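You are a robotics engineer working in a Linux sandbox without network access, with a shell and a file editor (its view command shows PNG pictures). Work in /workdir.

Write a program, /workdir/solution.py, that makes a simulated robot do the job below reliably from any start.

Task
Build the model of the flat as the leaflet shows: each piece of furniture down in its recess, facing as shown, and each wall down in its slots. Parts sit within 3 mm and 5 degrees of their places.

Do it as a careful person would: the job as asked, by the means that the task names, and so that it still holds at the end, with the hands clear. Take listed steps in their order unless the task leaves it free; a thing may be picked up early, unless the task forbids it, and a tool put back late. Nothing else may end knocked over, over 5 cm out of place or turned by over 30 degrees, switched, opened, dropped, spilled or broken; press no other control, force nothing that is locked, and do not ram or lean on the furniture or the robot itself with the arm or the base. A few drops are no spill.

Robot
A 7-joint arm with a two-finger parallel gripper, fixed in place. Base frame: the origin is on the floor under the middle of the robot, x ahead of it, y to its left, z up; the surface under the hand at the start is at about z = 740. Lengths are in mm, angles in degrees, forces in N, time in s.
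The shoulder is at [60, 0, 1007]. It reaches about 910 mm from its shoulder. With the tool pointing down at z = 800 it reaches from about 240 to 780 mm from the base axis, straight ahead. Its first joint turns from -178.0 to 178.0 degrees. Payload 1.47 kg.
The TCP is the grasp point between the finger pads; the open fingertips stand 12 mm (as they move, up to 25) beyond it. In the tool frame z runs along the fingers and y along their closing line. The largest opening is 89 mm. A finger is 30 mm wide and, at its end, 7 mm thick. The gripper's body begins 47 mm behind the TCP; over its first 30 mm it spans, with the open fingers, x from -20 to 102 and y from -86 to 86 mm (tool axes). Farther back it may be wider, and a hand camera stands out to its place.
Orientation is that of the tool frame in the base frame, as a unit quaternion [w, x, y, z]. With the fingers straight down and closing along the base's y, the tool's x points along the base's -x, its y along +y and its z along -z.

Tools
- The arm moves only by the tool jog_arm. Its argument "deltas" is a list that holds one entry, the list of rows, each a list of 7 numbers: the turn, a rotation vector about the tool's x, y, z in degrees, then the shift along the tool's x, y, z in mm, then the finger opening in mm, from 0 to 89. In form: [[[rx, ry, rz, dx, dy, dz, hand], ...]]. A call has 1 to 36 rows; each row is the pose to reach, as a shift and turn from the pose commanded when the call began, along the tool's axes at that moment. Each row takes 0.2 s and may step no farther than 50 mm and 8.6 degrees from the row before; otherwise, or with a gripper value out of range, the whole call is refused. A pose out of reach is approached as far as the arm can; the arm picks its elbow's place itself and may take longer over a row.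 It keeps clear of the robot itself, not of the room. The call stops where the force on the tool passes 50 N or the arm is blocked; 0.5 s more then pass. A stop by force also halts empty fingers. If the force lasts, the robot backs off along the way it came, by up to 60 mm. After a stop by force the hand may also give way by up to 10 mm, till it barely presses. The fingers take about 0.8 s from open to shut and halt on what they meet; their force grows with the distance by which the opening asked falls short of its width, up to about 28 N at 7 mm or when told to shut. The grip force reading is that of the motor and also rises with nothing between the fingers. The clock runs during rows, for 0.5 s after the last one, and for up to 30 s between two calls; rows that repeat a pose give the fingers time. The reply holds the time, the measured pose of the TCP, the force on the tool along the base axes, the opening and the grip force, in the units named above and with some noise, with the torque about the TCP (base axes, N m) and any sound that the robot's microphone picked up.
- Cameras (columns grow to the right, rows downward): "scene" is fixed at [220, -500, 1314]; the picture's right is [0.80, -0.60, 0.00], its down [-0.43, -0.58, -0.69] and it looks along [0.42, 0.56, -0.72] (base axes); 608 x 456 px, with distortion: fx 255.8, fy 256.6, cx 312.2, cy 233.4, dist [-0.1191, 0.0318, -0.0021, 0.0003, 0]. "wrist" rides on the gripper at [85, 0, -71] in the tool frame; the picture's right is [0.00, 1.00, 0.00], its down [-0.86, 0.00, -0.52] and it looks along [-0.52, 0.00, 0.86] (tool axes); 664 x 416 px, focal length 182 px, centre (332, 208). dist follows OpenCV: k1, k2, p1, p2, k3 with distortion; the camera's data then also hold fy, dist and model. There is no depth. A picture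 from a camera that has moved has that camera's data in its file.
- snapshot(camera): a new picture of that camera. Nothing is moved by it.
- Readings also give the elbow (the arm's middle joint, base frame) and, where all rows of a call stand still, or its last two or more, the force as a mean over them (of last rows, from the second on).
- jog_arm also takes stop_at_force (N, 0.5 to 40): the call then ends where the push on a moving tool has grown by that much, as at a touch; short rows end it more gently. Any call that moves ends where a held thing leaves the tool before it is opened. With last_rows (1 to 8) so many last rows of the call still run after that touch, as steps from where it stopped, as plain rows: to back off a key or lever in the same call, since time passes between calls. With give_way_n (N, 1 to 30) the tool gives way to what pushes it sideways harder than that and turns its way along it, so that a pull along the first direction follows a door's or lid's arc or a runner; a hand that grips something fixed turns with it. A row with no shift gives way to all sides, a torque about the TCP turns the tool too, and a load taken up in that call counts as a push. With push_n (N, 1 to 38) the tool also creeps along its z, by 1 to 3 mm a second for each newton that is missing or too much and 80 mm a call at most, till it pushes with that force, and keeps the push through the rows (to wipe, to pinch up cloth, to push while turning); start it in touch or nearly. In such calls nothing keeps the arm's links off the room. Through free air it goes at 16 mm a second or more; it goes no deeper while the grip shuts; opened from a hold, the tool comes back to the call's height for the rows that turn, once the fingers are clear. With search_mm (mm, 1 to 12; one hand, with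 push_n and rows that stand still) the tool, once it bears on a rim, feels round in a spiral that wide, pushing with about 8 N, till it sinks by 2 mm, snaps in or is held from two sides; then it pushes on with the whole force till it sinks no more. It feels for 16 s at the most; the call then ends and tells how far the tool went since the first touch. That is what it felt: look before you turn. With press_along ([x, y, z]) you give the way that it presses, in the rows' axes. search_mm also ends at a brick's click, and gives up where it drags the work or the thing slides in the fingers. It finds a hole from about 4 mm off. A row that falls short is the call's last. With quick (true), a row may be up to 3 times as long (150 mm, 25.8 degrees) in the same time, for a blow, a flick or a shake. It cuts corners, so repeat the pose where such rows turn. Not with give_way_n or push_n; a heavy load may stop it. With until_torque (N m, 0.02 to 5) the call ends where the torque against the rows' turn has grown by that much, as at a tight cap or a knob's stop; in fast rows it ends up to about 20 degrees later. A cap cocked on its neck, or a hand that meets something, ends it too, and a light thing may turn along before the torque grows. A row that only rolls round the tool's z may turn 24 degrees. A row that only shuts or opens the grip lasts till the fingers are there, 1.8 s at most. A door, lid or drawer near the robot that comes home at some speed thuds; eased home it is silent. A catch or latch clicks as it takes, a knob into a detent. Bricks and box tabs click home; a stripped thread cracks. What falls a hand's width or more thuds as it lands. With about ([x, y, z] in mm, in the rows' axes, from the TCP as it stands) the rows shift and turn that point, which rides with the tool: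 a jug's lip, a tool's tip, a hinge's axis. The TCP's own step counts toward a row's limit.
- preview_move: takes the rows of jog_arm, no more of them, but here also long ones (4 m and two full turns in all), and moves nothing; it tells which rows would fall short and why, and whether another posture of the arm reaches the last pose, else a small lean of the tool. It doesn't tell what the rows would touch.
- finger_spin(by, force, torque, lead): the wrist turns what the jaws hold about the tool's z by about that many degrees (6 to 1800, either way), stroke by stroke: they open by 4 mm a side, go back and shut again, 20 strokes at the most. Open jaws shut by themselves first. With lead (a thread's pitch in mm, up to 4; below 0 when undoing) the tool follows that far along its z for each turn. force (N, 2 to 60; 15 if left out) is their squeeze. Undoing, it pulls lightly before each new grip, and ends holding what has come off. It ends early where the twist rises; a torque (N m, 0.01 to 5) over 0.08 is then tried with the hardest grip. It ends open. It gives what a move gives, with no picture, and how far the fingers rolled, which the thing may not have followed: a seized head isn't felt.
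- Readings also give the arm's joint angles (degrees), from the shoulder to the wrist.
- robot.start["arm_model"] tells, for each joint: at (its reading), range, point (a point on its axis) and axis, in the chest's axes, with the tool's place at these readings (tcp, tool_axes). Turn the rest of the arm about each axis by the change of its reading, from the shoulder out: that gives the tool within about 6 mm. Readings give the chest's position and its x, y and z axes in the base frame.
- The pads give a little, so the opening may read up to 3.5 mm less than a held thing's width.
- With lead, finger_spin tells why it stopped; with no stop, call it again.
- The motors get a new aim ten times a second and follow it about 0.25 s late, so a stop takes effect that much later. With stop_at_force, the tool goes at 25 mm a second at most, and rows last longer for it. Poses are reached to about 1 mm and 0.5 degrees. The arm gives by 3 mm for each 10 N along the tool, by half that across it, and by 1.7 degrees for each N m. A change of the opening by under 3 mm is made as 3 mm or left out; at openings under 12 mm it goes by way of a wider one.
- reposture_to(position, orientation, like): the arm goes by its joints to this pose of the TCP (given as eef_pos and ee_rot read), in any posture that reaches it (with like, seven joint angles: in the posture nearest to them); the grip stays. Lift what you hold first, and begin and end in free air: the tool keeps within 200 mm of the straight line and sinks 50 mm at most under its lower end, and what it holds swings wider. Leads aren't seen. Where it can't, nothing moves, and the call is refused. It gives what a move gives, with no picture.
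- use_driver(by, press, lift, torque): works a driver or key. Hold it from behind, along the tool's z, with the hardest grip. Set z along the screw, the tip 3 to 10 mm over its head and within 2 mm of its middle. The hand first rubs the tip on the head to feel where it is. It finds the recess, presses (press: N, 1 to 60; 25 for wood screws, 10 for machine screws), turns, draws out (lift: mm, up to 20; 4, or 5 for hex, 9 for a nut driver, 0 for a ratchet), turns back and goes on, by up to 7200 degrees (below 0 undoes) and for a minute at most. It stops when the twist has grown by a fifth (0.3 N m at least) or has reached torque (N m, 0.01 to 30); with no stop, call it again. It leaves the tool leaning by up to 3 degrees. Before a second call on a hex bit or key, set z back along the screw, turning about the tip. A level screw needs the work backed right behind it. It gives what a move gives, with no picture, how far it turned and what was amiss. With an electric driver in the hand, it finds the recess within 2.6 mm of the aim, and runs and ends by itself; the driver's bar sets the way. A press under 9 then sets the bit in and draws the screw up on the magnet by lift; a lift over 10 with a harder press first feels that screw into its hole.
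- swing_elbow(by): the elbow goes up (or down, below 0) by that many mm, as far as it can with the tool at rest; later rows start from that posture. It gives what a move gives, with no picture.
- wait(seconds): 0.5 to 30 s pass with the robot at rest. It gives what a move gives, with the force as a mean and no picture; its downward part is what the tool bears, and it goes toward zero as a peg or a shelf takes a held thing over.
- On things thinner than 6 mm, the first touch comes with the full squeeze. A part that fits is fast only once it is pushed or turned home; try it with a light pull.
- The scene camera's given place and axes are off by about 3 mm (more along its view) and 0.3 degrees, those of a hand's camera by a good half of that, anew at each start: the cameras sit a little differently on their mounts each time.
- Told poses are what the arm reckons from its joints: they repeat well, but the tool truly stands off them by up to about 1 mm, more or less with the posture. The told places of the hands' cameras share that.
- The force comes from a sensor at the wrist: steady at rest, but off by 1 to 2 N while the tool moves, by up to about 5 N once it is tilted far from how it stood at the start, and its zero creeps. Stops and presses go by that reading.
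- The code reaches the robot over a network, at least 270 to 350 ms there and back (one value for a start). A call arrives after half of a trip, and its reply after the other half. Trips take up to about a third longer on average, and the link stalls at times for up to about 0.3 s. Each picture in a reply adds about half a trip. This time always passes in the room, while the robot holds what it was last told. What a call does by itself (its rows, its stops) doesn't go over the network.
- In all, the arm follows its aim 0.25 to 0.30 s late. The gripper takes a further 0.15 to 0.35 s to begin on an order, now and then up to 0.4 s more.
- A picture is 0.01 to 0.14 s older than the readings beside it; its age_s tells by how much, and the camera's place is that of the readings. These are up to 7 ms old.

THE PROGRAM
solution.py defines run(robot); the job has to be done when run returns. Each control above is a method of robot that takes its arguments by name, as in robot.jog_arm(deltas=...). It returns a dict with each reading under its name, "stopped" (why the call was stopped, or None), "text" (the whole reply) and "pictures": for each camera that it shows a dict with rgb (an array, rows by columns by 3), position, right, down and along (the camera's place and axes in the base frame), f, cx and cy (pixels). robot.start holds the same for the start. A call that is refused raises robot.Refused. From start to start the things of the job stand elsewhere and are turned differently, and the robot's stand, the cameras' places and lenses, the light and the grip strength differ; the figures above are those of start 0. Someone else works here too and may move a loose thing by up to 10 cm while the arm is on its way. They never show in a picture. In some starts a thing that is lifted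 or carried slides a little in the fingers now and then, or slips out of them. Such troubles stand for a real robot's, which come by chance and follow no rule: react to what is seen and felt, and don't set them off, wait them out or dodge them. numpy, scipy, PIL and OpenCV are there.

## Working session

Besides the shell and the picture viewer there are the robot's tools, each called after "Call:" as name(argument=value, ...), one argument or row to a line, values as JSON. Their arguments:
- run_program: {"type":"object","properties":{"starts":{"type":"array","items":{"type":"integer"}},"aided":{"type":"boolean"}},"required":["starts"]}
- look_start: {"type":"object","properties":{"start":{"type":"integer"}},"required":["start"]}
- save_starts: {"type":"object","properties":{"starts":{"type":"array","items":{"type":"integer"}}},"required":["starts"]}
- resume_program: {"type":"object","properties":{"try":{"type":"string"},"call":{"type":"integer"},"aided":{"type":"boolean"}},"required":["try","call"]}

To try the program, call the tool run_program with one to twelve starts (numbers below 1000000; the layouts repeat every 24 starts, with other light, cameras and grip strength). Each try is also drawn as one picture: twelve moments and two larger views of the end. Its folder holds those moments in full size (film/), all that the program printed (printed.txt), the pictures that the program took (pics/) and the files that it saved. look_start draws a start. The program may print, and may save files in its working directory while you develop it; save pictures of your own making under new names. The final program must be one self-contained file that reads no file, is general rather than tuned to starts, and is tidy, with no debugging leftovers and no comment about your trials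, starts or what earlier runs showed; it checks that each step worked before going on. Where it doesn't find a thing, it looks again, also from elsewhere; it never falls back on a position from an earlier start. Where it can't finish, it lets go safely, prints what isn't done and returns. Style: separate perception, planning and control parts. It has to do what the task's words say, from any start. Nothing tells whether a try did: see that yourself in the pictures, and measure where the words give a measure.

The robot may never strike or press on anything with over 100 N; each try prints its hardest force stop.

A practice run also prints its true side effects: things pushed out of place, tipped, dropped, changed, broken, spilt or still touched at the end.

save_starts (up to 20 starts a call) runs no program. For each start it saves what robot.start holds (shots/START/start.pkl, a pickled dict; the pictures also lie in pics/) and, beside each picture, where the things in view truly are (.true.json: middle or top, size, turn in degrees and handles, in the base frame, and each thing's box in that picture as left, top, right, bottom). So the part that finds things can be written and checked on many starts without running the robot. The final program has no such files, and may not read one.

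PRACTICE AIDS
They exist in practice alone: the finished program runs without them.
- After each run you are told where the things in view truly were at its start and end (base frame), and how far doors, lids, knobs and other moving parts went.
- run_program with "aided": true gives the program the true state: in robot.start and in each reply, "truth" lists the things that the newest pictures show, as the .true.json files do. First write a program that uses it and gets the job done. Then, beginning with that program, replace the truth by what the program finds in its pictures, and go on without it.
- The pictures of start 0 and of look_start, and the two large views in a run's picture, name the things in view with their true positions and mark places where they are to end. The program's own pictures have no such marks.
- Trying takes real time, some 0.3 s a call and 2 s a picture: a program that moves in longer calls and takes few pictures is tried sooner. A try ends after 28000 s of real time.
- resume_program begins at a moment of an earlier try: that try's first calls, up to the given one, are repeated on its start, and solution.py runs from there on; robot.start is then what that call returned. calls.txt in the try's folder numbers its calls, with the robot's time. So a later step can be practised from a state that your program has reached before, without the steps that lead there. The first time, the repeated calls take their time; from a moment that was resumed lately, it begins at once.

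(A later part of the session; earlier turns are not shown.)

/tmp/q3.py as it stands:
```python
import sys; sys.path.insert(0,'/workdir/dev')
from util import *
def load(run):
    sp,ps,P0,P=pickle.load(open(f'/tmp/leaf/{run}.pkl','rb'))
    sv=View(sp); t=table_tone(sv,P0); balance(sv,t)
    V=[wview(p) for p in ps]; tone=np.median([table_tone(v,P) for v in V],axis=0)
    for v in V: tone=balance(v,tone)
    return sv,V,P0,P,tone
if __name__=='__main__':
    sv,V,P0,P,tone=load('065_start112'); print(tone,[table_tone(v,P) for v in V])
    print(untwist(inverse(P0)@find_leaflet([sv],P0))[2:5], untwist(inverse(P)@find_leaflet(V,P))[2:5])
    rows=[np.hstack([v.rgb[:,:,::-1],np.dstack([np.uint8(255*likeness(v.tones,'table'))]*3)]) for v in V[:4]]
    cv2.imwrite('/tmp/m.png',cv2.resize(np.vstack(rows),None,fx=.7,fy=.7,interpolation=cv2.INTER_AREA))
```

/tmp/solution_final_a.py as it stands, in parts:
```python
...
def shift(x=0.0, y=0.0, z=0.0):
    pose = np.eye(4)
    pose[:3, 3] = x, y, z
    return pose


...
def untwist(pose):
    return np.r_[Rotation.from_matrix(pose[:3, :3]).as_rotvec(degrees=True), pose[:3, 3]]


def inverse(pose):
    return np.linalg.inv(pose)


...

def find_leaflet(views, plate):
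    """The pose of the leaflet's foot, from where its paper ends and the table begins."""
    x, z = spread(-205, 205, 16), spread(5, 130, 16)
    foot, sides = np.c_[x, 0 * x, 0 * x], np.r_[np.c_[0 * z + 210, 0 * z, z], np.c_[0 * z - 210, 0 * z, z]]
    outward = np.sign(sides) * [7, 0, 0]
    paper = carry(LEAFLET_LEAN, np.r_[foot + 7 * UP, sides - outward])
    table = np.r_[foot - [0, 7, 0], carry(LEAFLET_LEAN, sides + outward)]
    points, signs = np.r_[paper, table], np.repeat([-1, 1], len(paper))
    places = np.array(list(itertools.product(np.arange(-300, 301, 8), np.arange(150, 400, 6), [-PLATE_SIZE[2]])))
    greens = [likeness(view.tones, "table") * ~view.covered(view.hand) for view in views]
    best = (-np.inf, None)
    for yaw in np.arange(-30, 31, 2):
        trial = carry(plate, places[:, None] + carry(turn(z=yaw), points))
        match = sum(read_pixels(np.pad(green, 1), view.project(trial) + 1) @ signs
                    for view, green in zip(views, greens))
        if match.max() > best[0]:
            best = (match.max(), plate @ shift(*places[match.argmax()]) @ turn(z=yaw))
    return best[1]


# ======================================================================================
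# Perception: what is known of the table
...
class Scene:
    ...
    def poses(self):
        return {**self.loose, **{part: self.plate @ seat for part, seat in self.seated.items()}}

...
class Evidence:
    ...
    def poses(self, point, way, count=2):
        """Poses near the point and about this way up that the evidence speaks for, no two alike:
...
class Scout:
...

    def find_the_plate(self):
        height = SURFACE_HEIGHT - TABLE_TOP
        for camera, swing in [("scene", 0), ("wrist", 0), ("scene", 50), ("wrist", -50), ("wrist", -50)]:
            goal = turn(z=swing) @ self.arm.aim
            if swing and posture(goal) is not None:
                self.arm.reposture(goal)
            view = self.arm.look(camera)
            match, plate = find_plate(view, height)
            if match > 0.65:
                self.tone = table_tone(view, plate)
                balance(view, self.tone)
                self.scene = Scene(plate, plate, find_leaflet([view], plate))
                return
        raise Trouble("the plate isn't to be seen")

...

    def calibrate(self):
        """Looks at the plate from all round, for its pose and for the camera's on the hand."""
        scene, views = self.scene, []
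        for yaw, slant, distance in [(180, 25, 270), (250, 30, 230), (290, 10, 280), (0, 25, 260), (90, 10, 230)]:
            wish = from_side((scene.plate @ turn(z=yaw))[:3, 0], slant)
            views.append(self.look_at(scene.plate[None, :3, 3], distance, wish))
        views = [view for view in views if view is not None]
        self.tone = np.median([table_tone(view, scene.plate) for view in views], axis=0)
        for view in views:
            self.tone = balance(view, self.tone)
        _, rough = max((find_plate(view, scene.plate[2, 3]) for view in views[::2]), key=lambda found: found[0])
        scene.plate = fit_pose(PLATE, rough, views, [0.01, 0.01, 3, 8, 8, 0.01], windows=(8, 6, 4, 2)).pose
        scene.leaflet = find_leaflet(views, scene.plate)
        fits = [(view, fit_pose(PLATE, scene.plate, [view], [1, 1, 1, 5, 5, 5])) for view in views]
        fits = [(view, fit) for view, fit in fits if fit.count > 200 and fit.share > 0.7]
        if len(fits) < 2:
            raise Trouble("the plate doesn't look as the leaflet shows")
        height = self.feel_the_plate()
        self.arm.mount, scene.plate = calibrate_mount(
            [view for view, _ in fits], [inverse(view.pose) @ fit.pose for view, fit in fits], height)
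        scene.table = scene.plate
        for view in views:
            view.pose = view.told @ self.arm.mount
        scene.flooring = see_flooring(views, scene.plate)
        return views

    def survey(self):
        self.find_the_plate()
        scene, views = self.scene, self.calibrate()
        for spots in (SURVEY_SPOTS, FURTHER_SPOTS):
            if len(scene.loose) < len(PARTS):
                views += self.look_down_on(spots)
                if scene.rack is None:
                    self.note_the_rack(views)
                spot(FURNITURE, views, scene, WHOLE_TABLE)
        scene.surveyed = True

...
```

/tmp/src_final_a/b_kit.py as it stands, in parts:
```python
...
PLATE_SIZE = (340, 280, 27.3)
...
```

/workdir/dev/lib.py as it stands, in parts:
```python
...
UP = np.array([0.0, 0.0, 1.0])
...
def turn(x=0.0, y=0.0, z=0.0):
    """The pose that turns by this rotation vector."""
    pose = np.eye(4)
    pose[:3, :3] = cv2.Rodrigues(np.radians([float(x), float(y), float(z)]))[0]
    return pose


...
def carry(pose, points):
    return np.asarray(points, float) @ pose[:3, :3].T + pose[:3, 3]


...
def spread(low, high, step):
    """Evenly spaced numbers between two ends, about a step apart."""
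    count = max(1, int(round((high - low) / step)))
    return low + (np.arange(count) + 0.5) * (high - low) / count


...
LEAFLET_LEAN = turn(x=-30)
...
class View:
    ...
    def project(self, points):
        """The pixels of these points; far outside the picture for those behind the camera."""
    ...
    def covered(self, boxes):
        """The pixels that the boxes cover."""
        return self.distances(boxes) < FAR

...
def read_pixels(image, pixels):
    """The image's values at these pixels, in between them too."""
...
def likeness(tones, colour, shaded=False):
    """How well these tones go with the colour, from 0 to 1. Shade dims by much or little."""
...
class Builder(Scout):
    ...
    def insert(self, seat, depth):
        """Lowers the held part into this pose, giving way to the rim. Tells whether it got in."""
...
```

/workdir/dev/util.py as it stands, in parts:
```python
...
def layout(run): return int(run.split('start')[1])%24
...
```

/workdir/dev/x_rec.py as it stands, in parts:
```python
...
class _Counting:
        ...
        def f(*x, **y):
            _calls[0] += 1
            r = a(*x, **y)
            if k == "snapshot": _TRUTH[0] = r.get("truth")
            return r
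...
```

View /tmp/m.png

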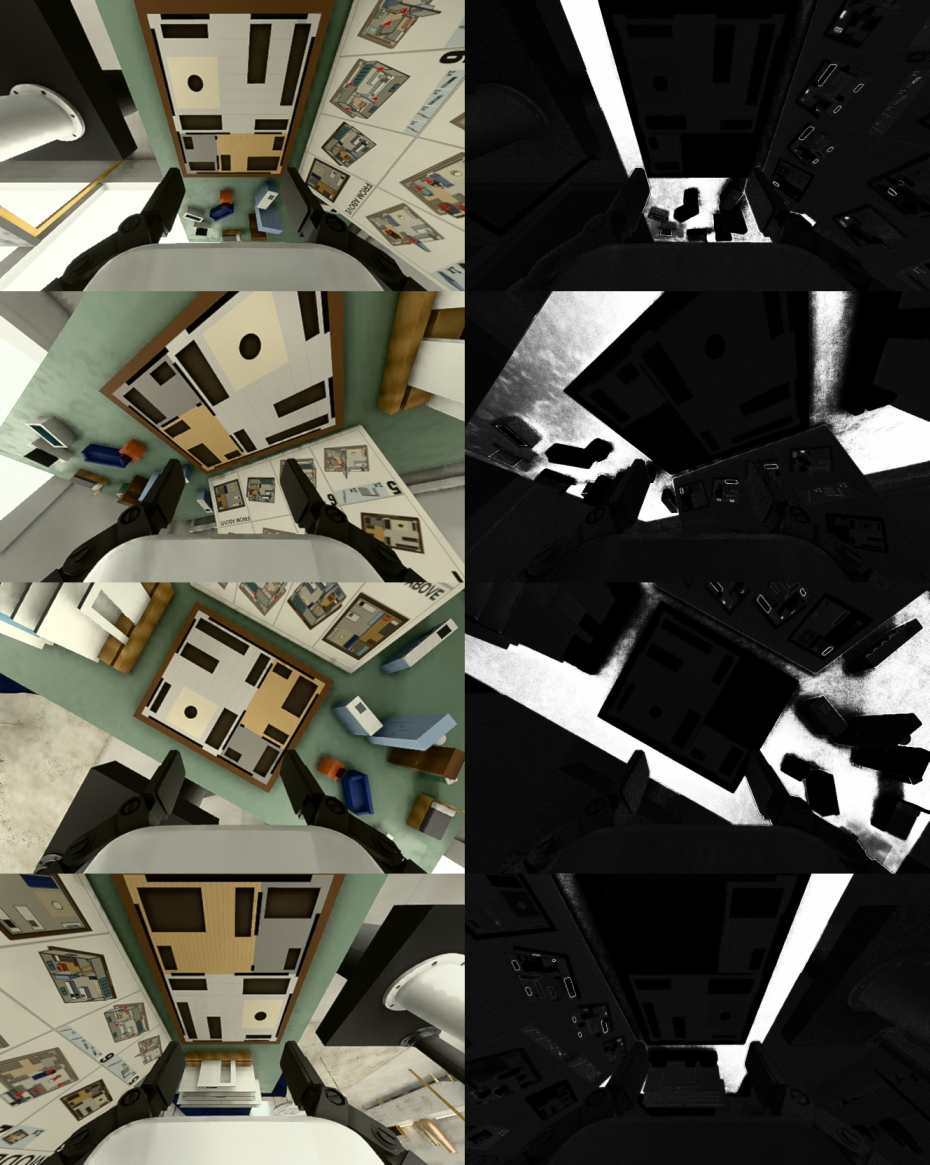

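```bash
cd /workdir; sed -n 1,123p src/b_kit.py; cat > /tmp/q4.py <<'E'
import sys; sys.path.insert(0,'/workdir/dev'); sys.path.insert(0,'/tmp')
from q3 import *
def find_leaflet2(views, plate):
    x, z = spread(-205, 205, 16), spread(5, 130, 16)
    foot, sides = np.c_[x, 0 * x, 0 * x], np.r_[np.c_[0 * z + 210, 0 * z, z], np.c_[0 * z - 210, 0 * z, z]]
    outward = np.sign(sides) * [7, 0, 0]
    paper = carry(LEAFLET_LEAN, np.r_[foot + 7 * UP, sides - outward])
    table = np.r_[foot - [0, 7, 0], carry(LEAFLET_LEAN, sides + outward)]
    points, signs = np.r_[paper, table], np.repeat([-1, 1], len(paper))
    places = np.array(list(itertools.product(np.arange(-300, 301, 8), np.arange(150, 400, 6), [-PLATE_SIZE[2]])))
    greens = [np.maximum(likeness(view.tones, "table"),likeness(view.tones, "shadow")) * ~view.covered(view.hand) for view in views]
    res=[]
    for yaw in np.arange(-30, 31, 2):
        trial = carry(plate, places[:, None] + carry(turn(z=yaw), points))
        match = sum(read_pixels(np.pad(green, 1), view.project(trial) + 1) @ signs
                    for view, green in zip(views, greens))
        res.append(match)
    res=np.array(res); i,j=np.unravel_index(res.argmax(),res.shape)
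    yaws=np.arange(-30,31,2)
    far=(np.abs(yaws-yaws[i])[:,None]>8)|(np.abs(places[:,0]-places[j,0])>60)[None]|(np.abs(places[:,1]-places[j,1])>25)[None]
    return np.r_[yaws[i],places[j,:2],round(res.max()),round(res[far].max())]
if __name__=='__main__':
    runs=sorted((f[:-4] for f in os.listdir('/tmp/leaf')),key=lambda r:(layout(r),r))
    for run in runs[int(sys.argv[1])::2]:
        sv,V,P0,P,tone=load(run)
        print('%02d'%layout(run),run,find_leaflet2([sv],P0),find_leaflet2(V,P),flush=True)
E
(python /tmp/q4.py 0 > /tmp/o0 &  python /tmp/q4.py 1 > /tmp/o1; wait); sort /tmp/o0 /tmp/o1 | tr -s ' '
```

```text
# ======================================================================================
# The kit: the parts' shapes, and their places as the leaflet shows them
# ======================================================================================

class Shape:
    """A thing made of coloured blocks (colour, x0, x1, y0, y1, z0, z1), standing on z = 0.

    Its front looks along -y. `paint` lies flush in the blocks' faces. From these come the
    sample points on its edges and faces that pictures are compared with.
    """

    def __init__(self, blocks, paint=(), step=3.0):
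        self.blocks = Boxes.spanning(*[block[1:] for block in blocks])
        corners = self.blocks.corners()
        self.low, self.high = corners.min(0), corners.max(0)
        self.size = self.high - self.low
        self.hull = Boxes.spanning(np.c_[self.low, self.high])
        self.weight_point = np.average(self.blocks.centres, axis=0, weights=self.blocks.halves.prod(1))
        self.colour_names = np.array([block[0] for block in [*blocks, *paint]] + [""])
        self.spans = np.reshape([block[1:] for block in [*blocks, *paint]], (-1, 3, 2))
        self.edge_points, self.edge_ways = self._sample_edges(step)
        self.edge_light = np.zeros_like(self.edge_ways)
        self.face_points, self.face_normals, self.face_colours = self._sample_faces(step)

    def colour_at(self, points):
        inside = ((points[:, None] > self.spans[..., 0])
                  & (points[:, None] < self.spans[..., 1])).all(2)
        last = inside.shape[1] - 1 - inside[:, ::-1].argmax(1)
        return self.colour_names[np.where(inside[:, :len(self.blocks)].any(1), last, -1)]

    def boxes_of(self, colour):
        return Boxes.spanning(*self.spans[self.colour_names[:-1] == colour])

    def _sample_edges(self, step):
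        points, ways, axes = [], [], np.eye(3)
        for span, (a, b, c) in itertools.product(self.spans, [(0, 1, 2), (1, 2, 0), (2, 0, 1)]):
            if span[a, 1] - span[a, 0] < 4:
                continue
            for u, v in itertools.product(span[b], span[c]):
                line = np.outer(spread(span[a, 0] + 1, span[a, 1] - 1, min(step, np.ptp(span[a]) / 8)), axes[a])
                line += u * axes[b] + v * axes[c]
                around = np.array([self.colour_at(line + 0.1 * (i * axes[b] + j * axes[c]))
                                   for i in (-1, 1) for j in (-1, 1)]).T
                real = [list(row).count("") % 2 == 1 or ("" in row and len(set(row)) > 2)
                        for row in around]
                points += list(line[real])
                ways += [axes[a]] * sum(real)
        points, first = np.unique(np.round(points, 2), axis=0, return_index=True)
        return points, np.array(ways)[first]

    def _sample_faces(self, step):
        points, normals = [], []
        for span, axis, side in itertools.product(self.spans[:len(self.blocks)], range(3), (0, 1)):
            ticks = [[span[k, side]] if k == axis else spread(*span[k], step) for k in range(3)]
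            grid = np.array(list(itertools.product(*ticks)))
            normal = np.eye(3)[axis] * (2 * side - 1)
            bare = grid[self.colour_at(grid + 0.1 * normal) == ""]
            points += list(bare)
            normals += [normal] * len(bare)
        points, normals = np.array(points), np.array(normals)
        return points, normals, self.colour_at(points - 0.1 * normals)


RECESSES = [(-85, 103, 120, 24), (-105, 40, 80, 32), (15, 80, 24, 70), (62, 104, 38, 22),
            (122, 75, 46, 80), (119, -20, 52, 24), (10, -69, 34, 88), (-137, -75, 16, 70),
            (60, -105, 34, 20), (130, -82, 30, 66)]
ROUND_RECESS = (-65, -70, 14)
SLOTS = [(-153, 65.5, 5.7, 83), (-153, -71.5, 5.7, 71), (153, 0, 5.7, 200), (0, 123, 260, 5.7),
         (-72.5, -123, 135, 5.7), (75, -123, 90, 5.7), (35, 76.5, 5.7, 61), (35, -57.5, 5.7, 99),
         (46, -40, 10, 5.7), (118, -40, 46, 5.7)]
PLATE_SIZE = (340, 280, 27.3)
FLOOR_SIZE = (312, 252)
PLAY = 0.4


class Plate:
    """The model's base. Its origin is the middle of its top, x to the right, y to the back."""

    def __init__(self):
        length, width, height = PLATE_SIZE
        self.blocks = self.hull = Boxes.spanning(
            (-length / 2, length / 2, -width / 2, width / 2, -height, 0))
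        holes = np.concatenate([self._outline(*hole, PLAY) for hole in RECESSES + SLOTS] + [self._circle()])
        holes = holes[(np.abs(holes[:, 0] + holes[:, 1])[:, :2] < np.divide(FLOOR_SIZE, 2)).all(1)]
        floor, rim = self._outline(0, 0, *FLOOR_SIZE, 0), self._outline(0, 0, length, width, 0)
        floor = floor[self.brightness(*(floor[:, 0] - 3 * floor[:, 1]).T[:2]) > 0.5]
        self.edge_points, outward = np.concatenate([holes, floor, rim]).transpose(1, 0, 2)
        self.edge_ways = np.cross(UP, outward)
        self.edge_light = outward * np.repeat([1, -1, 0], [len(holes), len(floor), len(rim)])[:, None]

    @staticmethod
    def _outline(x, y, length, width, more):
        """Points on a rectangle, each with the way out of it."""
        samples = []
        for axis, sign in itertools.product((0, 1), (-1, 1)):
            outward, along = np.eye(3)[axis] * sign, np.eye(3)[1 - axis]
            across, reach = (length, width)[axis] / 2 + more, (width, length)[axis] / 2 - 1.5
            samples += [([x, y, 0] + outward * across + along * place, outward) for place in spread(-reach, reach, 4)]
        return np.array(samples)

    @staticmethod
    def _circle():
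        x, y, radius = ROUND_RECESS
        angles = spread(0, 2 * np.pi, 0.3)
        outward = np.c_[np.cos(angles), np.sin(angles), 0 * angles]
        return np.stack([[x, y, 0] + outward * (radius + PLAY), outward], 1)

    @staticmethod
    def brightness(x, y):
        """How light the empty plate is at these places, from 0 to 1."""
        floor = (np.abs(x) < FLOOR_SIZE[0] / 2) & (np.abs(y) < FLOOR_SIZE[1] / 2)
        light = np.where(floor, np.where(x < 35, 1.0, np.where(y > -40, 0.8, 0.6)), 0.3)
        for cx, cy, length, width in RECESSES + SLOTS:
            light[(np.abs(x - cx) < length / 2) & (np.abs(y - cy) < width / 2)] = 0.1
        light[np.hypot(x - ROUND_RECESS[0], y - ROUND_RECESS[1]) < ROUND_RECESS[2]] = 0.1
        return light


PLATE = Plate()
PLATE_RIM = Shape([("brown", *span, 0, PLATE_SIZE[2]) for span in [
    (-170, 170, -140, -126), (-170, 170, 126, 140), (-170, -156, -126, 126), (156, 170, -126, 126)]])
00 019_start0 [ 2. -84. 240. 30. 20.] [ 0. -84. 240. 105. 66.]
00 063_start96 [ 0. -100. 246. 31. 24.] [ 2. -84. 246. 102. 65.]
01 019_start1 [ -2. -44. 246. 33. 20.] [ -2. -44. 246. 87. 49.]
01 020_start1 [ -2. -44. 246. 33. 20.] [ -4. -44. 252. 87. 47.]
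01 021_start1 [ -2. -44. 246. 33. 20.] [ -2. -44. 246. 86. 48.]
01 027_start49 [ -2. -52. 252. 25. 18.] [ -4. -36. 252. 86. 54.]
01 043_start73 [ -2. -44. 252. 35. 21.] [ -2. -44. 246. 84. 48.]
01 063_start97 [ -2. -44. 246. 24. 17.] [ -2. -44. 252. 81. 47.]
02 020_start2 [ 10. -92. 228. 34. 21.] [ 12. -92. 228. 100. 69.]
02 025_start2 [ 10. -92. 228. 34. 21.] [ 12. -92. 228. 98. 69.]
02 063_start98 [ 10. -92. 228. 39. 22.] [ 12. -92. 222. 101. 65.]
03 020_start3 [ -4. -84. 240. 20. 17.] [ -4. -92. 240. 102. 73.]
03 027_start51 [ -4. -92. 246. 30. 20.] [ -4. -100. 240. 96. 70.]
03 043_start75 [ -4. -108. 240. 29. 21.] [ -4. -92. 240. 94. 69.]
03 063_start99 [ -4. -92. 240. 28. 19.] [ -4. -100. 240. 105. 69.]
04 020_start4 [ 0. 84. 240. 38. 25.] [ 2. 76. 240. 88. 75.]
04 025_start4 [ 0. 84. 240. 38. 25.] [ 2. 76. 240. 88. 75.]
04 063_start100 [ 0. 92. 234. 30. 21.] [ 0. 68. 240. 85. 73.]
05 024_start5 [ 6. 12. 222. 29. 20.] [ 8. 20. 234. 105. 75.]
05 027_start53 [ 6. 20. 234. 31. 21.] [ 6. 12. 228. 118. 74.]
05 043_start77 [ 6. 12. 228. 30. 20.] [ 6. 12. 228. 113. 73.]
05 063_start101 [ 8. 12. 228. 31. 20.] [ 6. 12. 228. 112. 73.]
06 026_start6 [-10. -92. 246. 38. 21.] [ -8. -84. 240. 106. 61.]
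06 063_start102 [ -8. -92. 246. 35. 21.] [ -8. -92. 240. 106. 61.]
07 021_start7 [ 4. 20. 234. 32. 21.] [ 4. 12. 234. 121. 78.]
07 027_start55 [ 4. 20. 234. 33. 22.] [ 4. 12. 234. 115. 72.]
07 043_start79 [ 4. 12. 234. 29. 19.] [ 4. 12. 234. 112. 72.]
07 063_start103 [ 4. 20. 234. 31. 21.] [ 4. 12. 228. 113. 72.]
08 026_start8 [ -2. 52. 258. 21. 17.] [ -4. 4. 264. 103. 73.]
08 049_start80 [ -4. -4. 258. 31. 22.] [ -2. 4. 258. 104. 72.]
08 065_start104 [ -2. 4. 258. 29. 20.] [ -4. 4. 258. 105. 72.]
09 021_start9 [ 2. -4. 240. 16. 14.] [ 4. -4. 240. 90. 59.]
09 043_start57 [ 4. 4. 240. 27. 19.] [ 4. -4. 234. 86. 61.]
09 049_start81 [ 4. -12. 240. 25. 19.] [ 4. 4. 240. 79. 57.]
09 065_start105 [ 4. -4. 234. 30. 20.] [ 4. -4. 234. 85. 57.]
10 049_start82 [ -4. 36. 252. 32. 21.] [ -4. 36. 246. 92. 70.]
10 065_start106 [ -4. 36. 252. 27. 18.] [ -2. 28. 252. 89. 70.]
11 024_start11 [ 8. -84. 216. 30. 20.] [ 10. -84. 216. 102. 66.]
11 043_start59 [ 8. -84. 216. 29. 19.] [ 6. -84. 216. 110. 68.]
11 049_start83 [ 8. -84. 210. 29. 19.] [ 8. -84. 216. 106. 64.]
11 065_start107 [ 6. -92. 216. 33. 22.] [ 8. -84. 216. 110. 69.]
12 049_start84 [ 0. 20. 264. 26. 18.] [ 0. 12. 258. 91. 53.]
12 065_start108 [ 0. 12. 258. 28. 16.] [ 2. 12. 258. 87. 51.]
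13 043_start61 [ 8. 60. 246. 30. 20.] [ 8. 52. 240. 100. 71.]
13 049_start85 [ 8. 52. 246. 31. 22.] [ 8. 52. 240. 101. 73.]
13 065_start109 [ 8. 52. 240. 37. 22.] [ 8. 52. 240. 99. 73.]
14 049_start86 [ -2. 28. 264. 26. 19.] [ -2. 28. 264. 92. 66.]
14 065_start110 [ -2. 28. 264. 28. 20.] [ -2. 28. 264. 88. 65.]
15 024_start15 [ 0. -12. 234. 35. 21.] [ 0. -12. 228. 86. 48.]
15 043_start63 [ -2. -12. 234. 34. 21.] [ 0. -12. 234. 85. 49.]
15 049_start87 [ 0. -4. 234. 32. 21.] [ 0. -4. 228. 90. 50.]
15 065_start111 [ 0. -12. 228. 22. 14.] [ 0. -12. 228. 87. 49.]
16 049_start88 [ 2. -4. 186. 28. 18.] [ 2. -4. 186. 87. 66.]
16 065_start112 [ 2. -12. 192. 20. 13.] [ 2. -4. 180. 62. 52.]
17 021_start17 [ 0. -60. 234. 37. 20.] [ 0. -52. 234. 91. 61.]
17 043_start65 [ 0. -60. 234. 36. 20.] [ 0. -52. 234. 93. 60.]
17 049_start89 [ 0. -44. 240. 31. 21.] [ 0. -52. 252. 87. 61.]
17 065_start113 [ 0. -52. 234. 37. 21.] [ 0. -52. 234. 102. 61.]
18 049_start90 [ 4. 20. 252. 24. 19.] [ 4. 12. 252. 98. 62.]
18 065_start114 [ 4. 20. 252. 28. 21.] [ 4. 4. 258. 86. 59.]
19 043_start67 [ -6. 4. 192. 20. 15.] [ -6. 12. 186. 101. 71.]
19 049_start91 [ -6. 12. 186. 26. 19.] [ -6. 12. 186. 74. 57.]
19 065_start115 [ -6. 12. 186. 23. 15.] [ -6. 12. 186. 84. 66.]
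20 063_start92 [ 0. 76. 204. 35. 24.] [ 0. 68. 204. 105. 75.]
21 024_start21 [ 2. -4. 270. 32. 22.] [ 0. -4. 264. 86. 61.]
21 043_start69 [ 2. -4. 270. 33. 21.] [ 2. -4. 270. 83. 60.]
21 063_start93 [ 2. -4. 270. 32. 20.] [ 2. -4. 270. 84. 60.]
22 063_start94 [ 4. 4. 246. 34. 21.] [ 2. 4. 252. 88. 55.]
23 043_start71 [ 2. 4. 234. 27. 20.] [ 2. -4. 228. 109. 63.]
23 063_start95 [ 2. 12. 234. 19. 12.] [ 0. -12. 222. 96. 58.]
```

```bash
cd /workdir; cat > /tmp/q5.py <<'E'
import sys; sys.path.insert(0,'/workdir/dev'); sys.path.insert(0,'/tmp')
from q3 import *
yaws=np.arange(-30,31,2)
places = np.array(list(itertools.product(np.arange(-300, 301, 8), np.arange(150, 400, 6), [-PLATE_SIZE[2]])))
def maps(views, plate):
    x, z = spread(-205, 205, 16), spread(5, 130, 16)
    foot, sides = np.c_[x, 0 * x, 0 * x], np.r_[np.c_[0 * z + 210, 0 * z, z], np.c_[0 * z - 210, 0 * z, z]]
    outward = np.sign(sides) * [7, 0, 0]
    paper = carry(LEAFLET_LEAN, np.r_[foot + 7 * UP, sides - outward])
    table = np.r_[foot - [0, 7, 0], carry(LEAFLET_LEAN, sides + outward)]
    sheet = carry(LEAFLET_LEAN, np.array(list(itertools.product(spread(-205,205,45),[0],spread(5,290,60)))))
    n=len(paper); points=np.r_[paper,table,sheet]
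    T=[np.pad(np.dstack([np.maximum(likeness(v.tones,"table"),likeness(v.tones,"shadow")),np.maximum(likeness(v.tones,"white"),likeness(v.tones,"pale"))])* ~v.covered(v.hand)[...,None],((1,1),(1,1),(0,0))) for v in views]
    res=[]
    for yaw in yaws:
        trial = carry(plate, places[:, None] + carry(turn(z=yaw), points)); r=0
        for v,t in zip(views,T):
            a=read_pixels(t,v.project(trial)+1); g,p=a[...,0],a[...,1]
            r=r+np.stack([(g[:,n:2*n]-g[:,:n]).sum(1),(p[:,:n]-p[:,n:2*n]).sum(1),(g[:,n:2*n]*p[:,:n]).sum(1),g[:,2*n:].sum(1),p[:,2*n:].sum(1)],1)
        res.append(r)
    return np.array(res,np.float32)
if __name__=='__main__':
    runs=sorted((f[:-4] for f in os.listdir('/tmp/leaf')),key=lambda r:(layout(r),r))
    os.makedirs('/tmp/leafm',exist_ok=True)
    for run in runs[int(sys.argv[1])::2]:
        sv,V,P0,P,tone=load(run)
        np.savez(f'/tmp/leafm/{run}.npz',s=maps([sv],P0),w=maps(V,P))
E
(timeout 560 python /tmp/q5.py 0 &  timeout 560 python /tmp/q5.py 1; wait); ls /tmp/leafm | wc -l
```

```text
70
```

```bash
cd /workdir; cat > /tmp/q6.py <<'E'
import sys; sys.path.insert(0,'/workdir/dev'); sys.path.insert(0,'/tmp')
from q5 import *
runs=sorted((f[:-4] for f in os.listdir('/tmp/leafm')),key=lambda r:(layout(r),r))
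D={r:dict(np.load(f'/tmp/leafm/{r}.npz')) for r in runs}
ref={}
for l in range(24):
    m=sum(D[r]['w'][...,0]+D[r]['s'][...,0] for r in runs if layout(r)==l); i,j=np.unravel_index(m.argmax(),m.shape); ref[l]=np.r_[yaws[i],places[j,:2]]
for w in [(1,0,0,0,0),(1,1,0,0,0),(0,0,1,0,0),(1,1,2,0,0),(1,0,2,0,0),(0,0,2,-1,0),(0,0,2,-.5,0),(1,1,0,-1,0),(0,0,2,-.5,.3),(1,0,0,-.5,0)]:
    out=[]
    for k in ('s','w','b'):
        E=[];M=[]
        for r in runs:
            m=(D[r][k] if k!='b' else D[r]['s']+D[r]['w'])@np.array(w,'f4'); t=ref[layout(r)]
            i,j=np.unravel_index(m.argmax(),m.shape); E.append(np.abs(np.r_[yaws[i],places[j,:2]]-t))
            far=(np.abs(yaws-t[0])[:,None]>8)|(np.abs(places[:,0]-t[1])>60)[None]|(np.abs(places[:,1]-t[2])>25)[None]
            M.append(m[far].max()/m[~far].max())
        out.append(f"{k}: maxerr {np.max(E,0)} ratio max {np.max(M):.2f} med {np.median(M):.2f}")
    print(w,' | '.join(out))
E
python /tmp/q6.py
```

```text
(1, 0, 0, 0, 0) s: maxerr [ 2. 48.  6.] ratio max 0.91 med 0.67 | w: maxerr [ 2.  8. 18.] ratio max 0.86 med 0.66 | b: maxerr [ 2.  8. 12.] ratio max 0.84 med 0.67
(1, 1, 0, 0, 0) s: maxerr [ 4. 32.  6.] ratio max 0.88 med 0.64 | w: maxerr [ 2.  8. 18.] ratio max 0.87 med 0.67 | b: maxerr [ 2.  8. 12.] ratio max 0.84 med 0.66
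(0, 0, 1, 0, 0) s: maxerr [ 4. 56.  6.] ratio max 0.93 med 0.67 | w: maxerr [ 2.  8. 18.] ratio max 0.89 med 0.69 | b: maxerr [ 2.  8. 12.] ratio max 0.86 med 0.69
(1, 1, 2, 0, 0) s: maxerr [ 4. 32.  6.] ratio max 0.90 med 0.65 | w: maxerr [ 2.  8. 18.] ratio max 0.88 med 0.68 | b: maxerr [ 2.  8. 12.] ratio max 0.86 med 0.67
(1, 0, 2, 0, 0) s: maxerr [ 4. 48.  6.] ratio max 0.93 med 0.66 | w: maxerr [ 2.  8. 18.] ratio max 0.88 med 0.68 | b: maxerr [ 2.  8. 12.] ratio max 0.85 med 0.68
(0, 0, 2, -1, 0) s: maxerr [ 4. 40.  6.] ratio max 0.89 med 0.61 | w: maxerr [ 2.  8. 18.] ratio max 0.87 med 0.67 | b: maxerr [ 2.  8. 12.] ratio max 0.83 med 0.66
(0, 0, 2, -0.5, 0) s: maxerr [ 4. 40.  6.] ratio max 0.92 med 0.64 | w: maxerr [ 2.  8. 18.] ratio max 0.87 med 0.68 | b: maxerr [ 2.  8. 12.] ratio max 0.84 med 0.68
(1, 1, 0, -1, 0) s: maxerr [ 4. 16.  6.] ratio max 0.87 med 0.58 | w: maxerr [ 2.  8. 18.] ratio max 0.86 med 0.64 | b: maxerr [ 2.  8. 12.] ratio max 0.81 med 0.63
(0, 0, 2, -0.5, 0.3) s: maxerr [ 4. 40.  6.] ratio max 0.93 med 0.67 | w: maxerr [ 2.  8. 18.] ratio max 0.88 med 0.69 | b: maxerr [ 2.  8. 12.] ratio max 0.85 med 0.69
(1, 0, 0, -0.5, 0) s: maxerr [ 2. 16.  6.] ratio max 0.89 med 0.62 | w: maxerr [ 2.  8. 18.] ratio max 0.84 med 0.65 | b: maxerr [ 2.  8. 12.] ratio max 0.81 med 0.64
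```

```bash
cd /workdir; sed -i 's/^for w in .*/for w in [(1,0,0,0,0),(1,1,0,-1,0),(1,1,0,-.5,.5),(1,1,0,-1,1),(1,1,0,-.25,.25),(1,0,0,-1,0),(1,0,0,-.5,0)]:/; s/np.abs(places\[:,0\]-t\[1\])>60/np.abs(places[:,0]-t[1])>600/' /tmp/q6.py; python /tmp/q6.py
```

```text
(1, 0, 0, 0, 0) s: maxerr [ 2. 48.  6.] ratio max 0.75 med 0.47 | w: maxerr [ 2.  8. 18.] ratio max 0.61 med 0.44 | b: maxerr [ 2.  8. 12.] ratio max 0.54 med 0.41
(1, 1, 0, -1, 0) s: maxerr [ 4. 16.  6.] ratio max 0.75 med 0.41 | w: maxerr [ 2.  8. 18.] ratio max 0.56 med 0.41 | b: maxerr [ 2.  8. 12.] ratio max 0.46 med 0.37
(1, 1, 0, -0.5, 0.5) s: maxerr [ 4. 32.  6.] ratio max 0.80 med 0.55 | w: maxerr [ 2.  8. 18.] ratio max 0.60 med 0.46 | b: maxerr [ 2.  8. 12.] ratio max 0.56 med 0.45
(1, 1, 0, -1, 1) s: maxerr [ 4. 32.  6.] ratio max 0.84 med 0.64 | w: maxerr [ 2.  8. 18.] ratio max 0.63 med 0.51 | b: maxerr [ 2.  8. 12.] ratio max 0.62 med 0.49
(1, 1, 0, -0.25, 0.25) s: maxerr [ 4. 32.  6.] ratio max 0.78 med 0.49 | w: maxerr [ 2.  8. 18.] ratio max 0.61 med 0.46 | b: maxerr [ 2.  8. 12.] ratio max 0.54 med 0.42
(1, 0, 0, -1, 0) s: maxerr [ 2. 16.  6.] ratio max 0.75 med 0.44 | w: maxerr [ 2.  8. 18.] ratio max 0.53 med 0.41 | b: maxerr [ 2.  8. 12.] ratio max 0.47 med 0.36
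(1, 0, 0, -0.5, 0) s: maxerr [ 2. 16.  6.] ratio max 0.74 med 0.45 | w: maxerr [ 2.  8. 18.] ratio max 0.56 med 0.42 | b: maxerr [ 2.  8. 12.] ratio max 0.48 med 0.39
```

```bash
cd /workdir; python - <<'E'
import re
p='src/d_finding.py'; s=open(p).read()
a=s.index('def find_leaflet'); 
new='''def find_leaflet(views, plate):
    """The pose of the leaflet's foot: no table shows in its sheet, and table, lit or in shade, shows round it."""
    x, z = spread(-205, 205, 16), spread(5, 130, 16)
    foot, sides = np.c_[x, 0 * x, 0 * x], np.r_[np.c_[0 * z + 210, 0 * z, z], np.c_[0 * z - 210, 0 * z, z]]
    sheet = list(itertools.product(spread(-205, 205, 45), [0], spread(5, 290, 60)))
    outward = np.sign(sides) * [7, 0, 0]
    paper = carry(LEAFLET_LEAN, np.r_[foot + 7 * UP, sides - outward, sheet])
    table = np.r_[foot - [0, 7, 0], carry(LEAFLET_LEAN, sides + outward)]
    points, signs = np.r_[paper, table], np.repeat([-1, 1], [len(paper), len(table)])
    places = np.array(list(itertools.product(np.arange(-300, 301, 8), np.arange(150, 400, 6), [-PLATE_SIZE[2]])))
    greens = [np.maximum(likeness(view.tones, "table"), likeness(view.tones, "shadow")) * ~view.covered(view.hand)
              for view in views]
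    best = (-np.inf, None)
    for yaw in np.arange(-30, 31, 2):
        trial = carry(plate, places[:, None] + carry(turn(z=yaw), points))
        match = sum(read_pixels(np.pad(green, 1), view.project(trial) + 1) @ signs
                    for view, green in zip(views, greens))
        if match.max() > best[0]:
            best = (match.max(), plate @ shift(*places[match.argmax()]) @ turn(z=yaw))
    return best[1]
'''
open(p,'w').write(s[:a]+new)
p='src/g_job.py'; s=open(p).read()
s=s.replace('''    def find_the_plate(self):
        height''','''    def find_the_plate(self):
        """Starts the scene with the plate's and the leaflet's rough poses. Gives the view that shows them."""
        height''')
s=s.replace('''find_leaflet([view], plate))
                return
''','''find_leaflet([view], plate))
                return view
''')
s=s.replace("def calibrate(self):","def calibrate(self, overview):")
s=s.replace("scene.leaflet = find_leaflet(views, scene.plate)","scene.leaflet = find_leaflet([overview] + views, scene.plate)")
s=s.replace('''        self.find_the_plate()
        scene, views = self.scene, self.calibrate()
''','''        views = self.calibrate(self.find_the_plate())
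        scene = self.scene
''')
open(p,'w').write(s)
E
./build.sh final; python dev/lint.py; diff /tmp/solution_final_a.py solution.py
cat > /tmp/q7.py <<'E'
import sys; sys.path.insert(0,'/workdir/dev'); sys.path.insert(0,'/tmp')
from q3 import *
for run in ['065_start112','049_start88','049_start91','021_start9','049_start89']:
    sv,V,P0,P,tone=load(run); t=time.process_time()
    print(run,untwist(inverse(P0)@find_leaflet([sv],P0))[2:5], untwist(inverse(P)@find_leaflet([sv]+V,P))[2:5], time.process_time()-t)
E
python /tmp/q7.py
```

```text
unused in places {'layer'}
undefined {'trouble'}
long [] lines 2755
892c892
<     """The pose of the leaflet's foot, from where its paper ends and the table begins."""
---
>     """The pose of the leaflet's foot: no table shows in its sheet, and table, lit or in shade, shows round it."""
894a895
>     sheet = list(itertools.product(spread(-205, 205, 45), [0], spread(5, 290, 60)))
896c897
<     paper = carry(LEAFLET_LEAN, np.r_[foot + 7 * UP, sides - outward])
---
>     paper = carry(LEAFLET_LEAN, np.r_[foot + 7 * UP, sides - outward, sheet])
898c899
<     points, signs = np.r_[paper, table], np.repeat([-1, 1], len(paper))
---
>     points, signs = np.r_[paper, table], np.repeat([-1, 1], [len(paper), len(table)])
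900c901,902
<     greens = [likeness(view.tones, "table") * ~view.covered(view.hand) for view in views]
---
>     greens = [np.maximum(likeness(view.tones, "table"), likeness(view.tones, "shadow")) * ~view.covered(view.hand)
>               for view in views]
2180a2183
>         """Starts the scene with the plate's and the leaflet's rough poses. Gives the view that shows them."""
2192c2195
<                 return
---
>                 return view
2208c2211
<     def calibrate(self):
---
>     def calibrate(self, overview):
2220c2223
<         scene.leaflet = find_leaflet(views, scene.plate)
---
>         scene.leaflet = find_leaflet([overview] + views, scene.plate)
2235,2236c2238,2239
<         self.find_the_plate()
<         scene, views = self.scene, self.calibrate()
---
>         views = self.calibrate(self.find_the_plate())
>         scene = self.scene
065_start112 [  2. -12. 192.] [  2.  -4. 180.] 6.4421761140000005
049_start88 [  2.  -4. 186.] [  2.  -4. 186.] 6.105582588
049_start91 [ -6.  12. 186.] [ -6.  12. 186.] 6.143652535999999
021_start9 [  2.  -4. 240.] [  4.  -4. 240.] 6.457817760999998
049_start89 [ -2. -60. 240.] [ -0. -60. 246.] 6.028759132000001
```

```bash
cd /workdir; python - <<'E'
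import cv2,numpy as np
ims=[]
for s in [104,105,106,107,108,109,110,111,113,114,115]:
    im=cv2.imread(f'runs/065_start{s}/film.png')
    a=im[400:600,960:1280]; a=cv2.resize(a[40:180,30:230],None,fx=2,fy=2,interpolation=cv2.INTER_CUBIC)
    cv2.putText(a,str(s),(5,20),0,.7,(0,255,255),2); ims.append(a)
import glob
print(sorted(glob.glob('runs/065_start111/film/*')))
ims.append(0*ims[0])
cv2.imwrite('/tmp/m.png',np.vstack([np.hstack(ims[i:i+4]) for i in (0,4,8)]))
E
```

```text
['runs/065_start111/film/00_0s.png', 'runs/065_start111/film/01_35s.png', 'runs/065_start111/film/02_72s.png', 'runs/065_start111/film/03_125s.png', 'runs/065_start111/film/04_179s.png', 'runs/065_start111/film/05_248s.png', 'runs/065_start111/film/06_343s.png', 'runs/065_start111/film/07_475s.png', 'runs/065_start111/film/08_661s.png', 'runs/065_start111/film/09_776s.png', 'runs/065_start111/film/10_912s.png', 'runs/065_start111/film/11_1015s.png']
```

View /tmp/m.png

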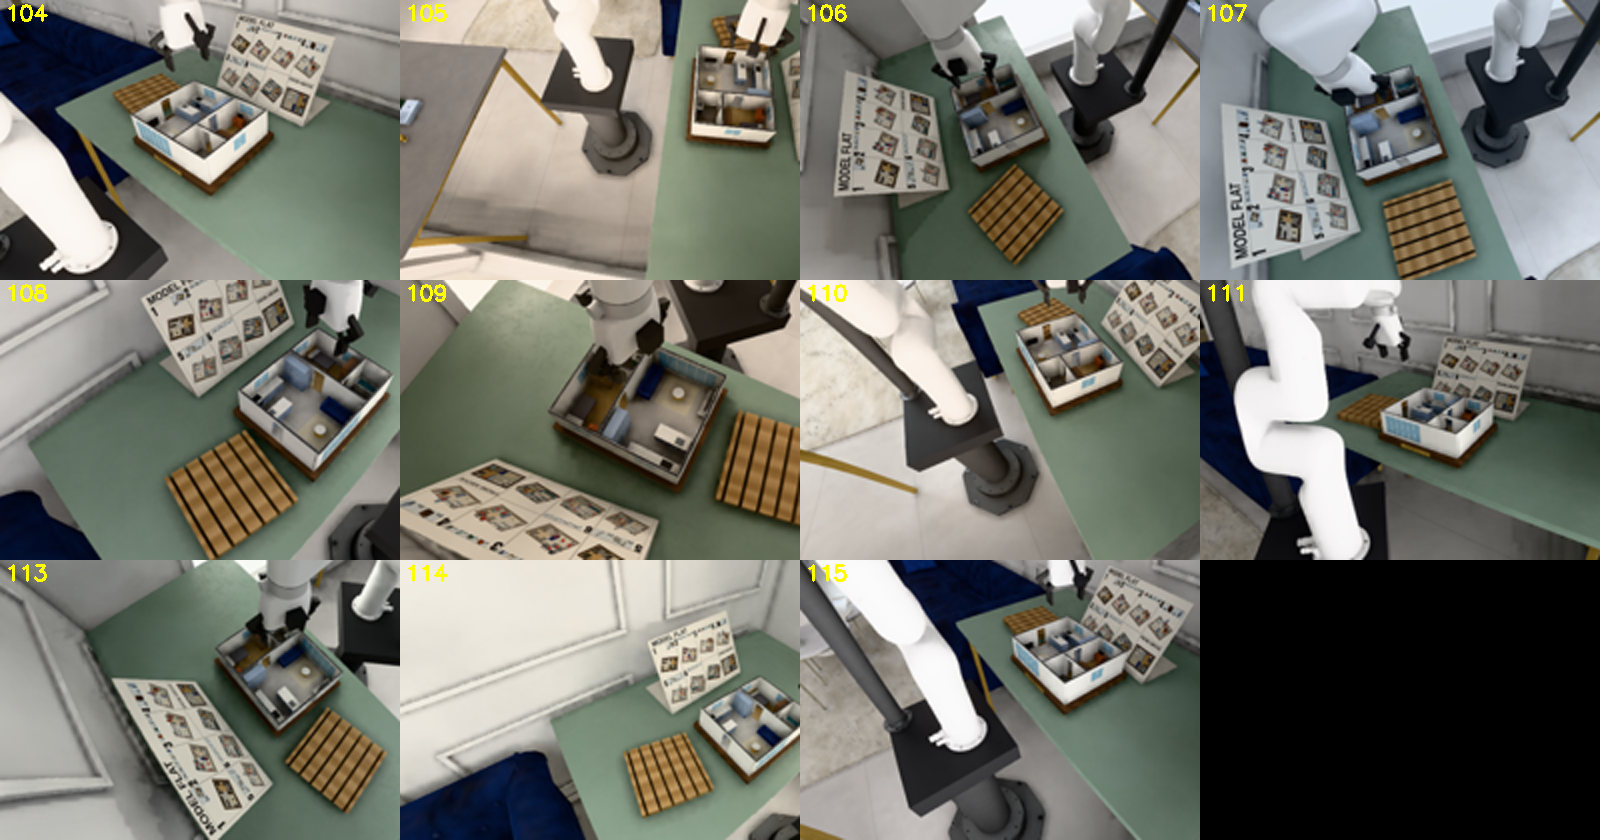

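View /workdir/runs/065_start111/film.png

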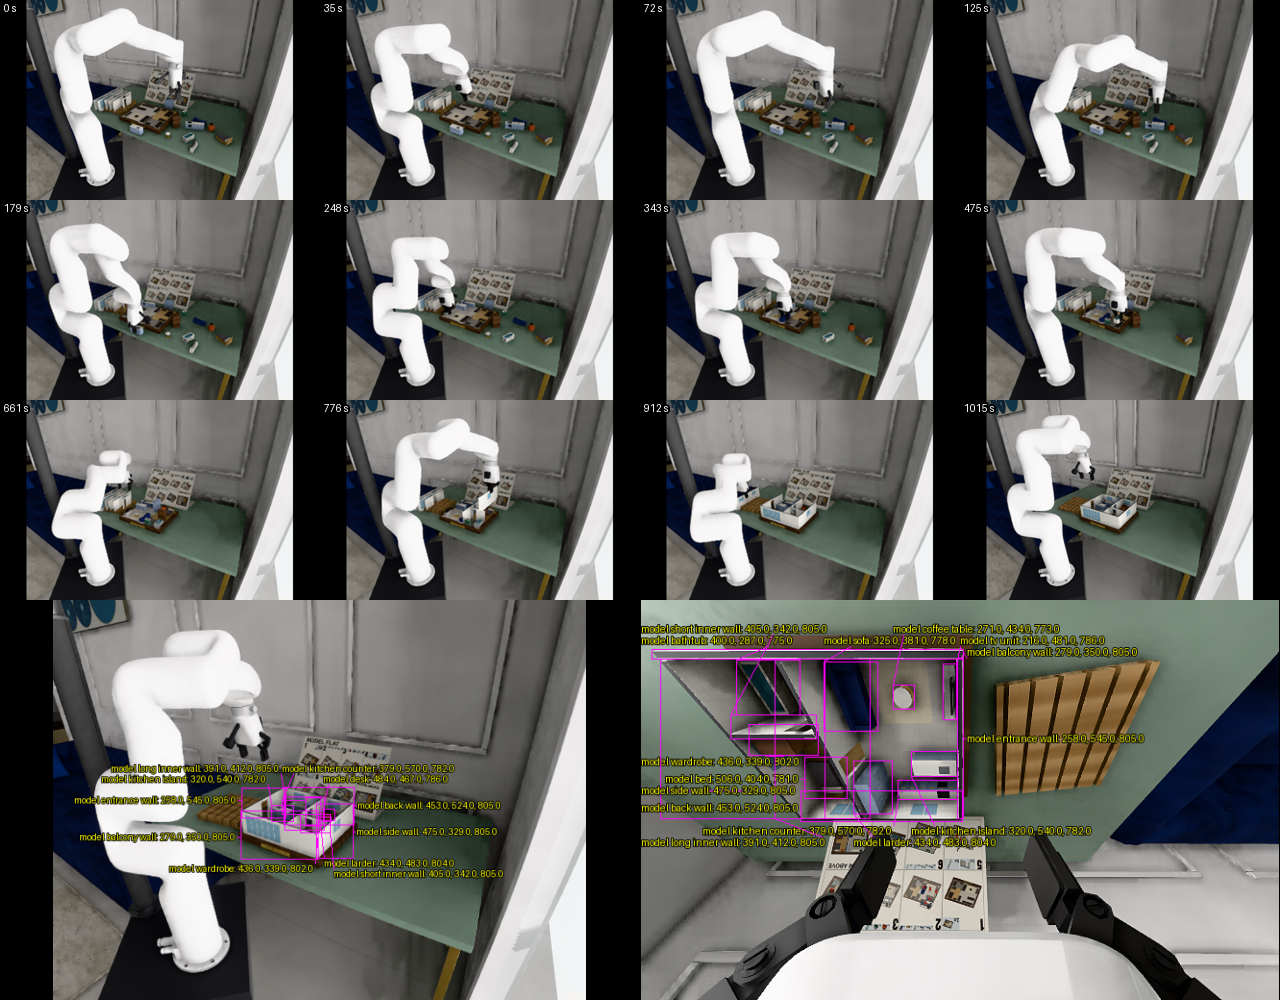

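```bash
cd /workdir; cp solution.py /tmp/solution_final_b.py; rm -rf /tmp/src_final_b; cp -r src /tmp/src_final_b; python - <<'E'
import cv2,numpy as np,glob,os
fs=sorted(glob.glob('runs/065_start111/pics/*wrist.png'),key=lambda f:int(os.path.basename(f).split('_')[0]))[-4:]
ims=[cv2.imread(f) for f in fs]
cv2.imwrite('/tmp/m.png',np.vstack([np.hstack(ims[:2]),np.hstack(ims[2:])]))
E
```

```text
(no output)
```

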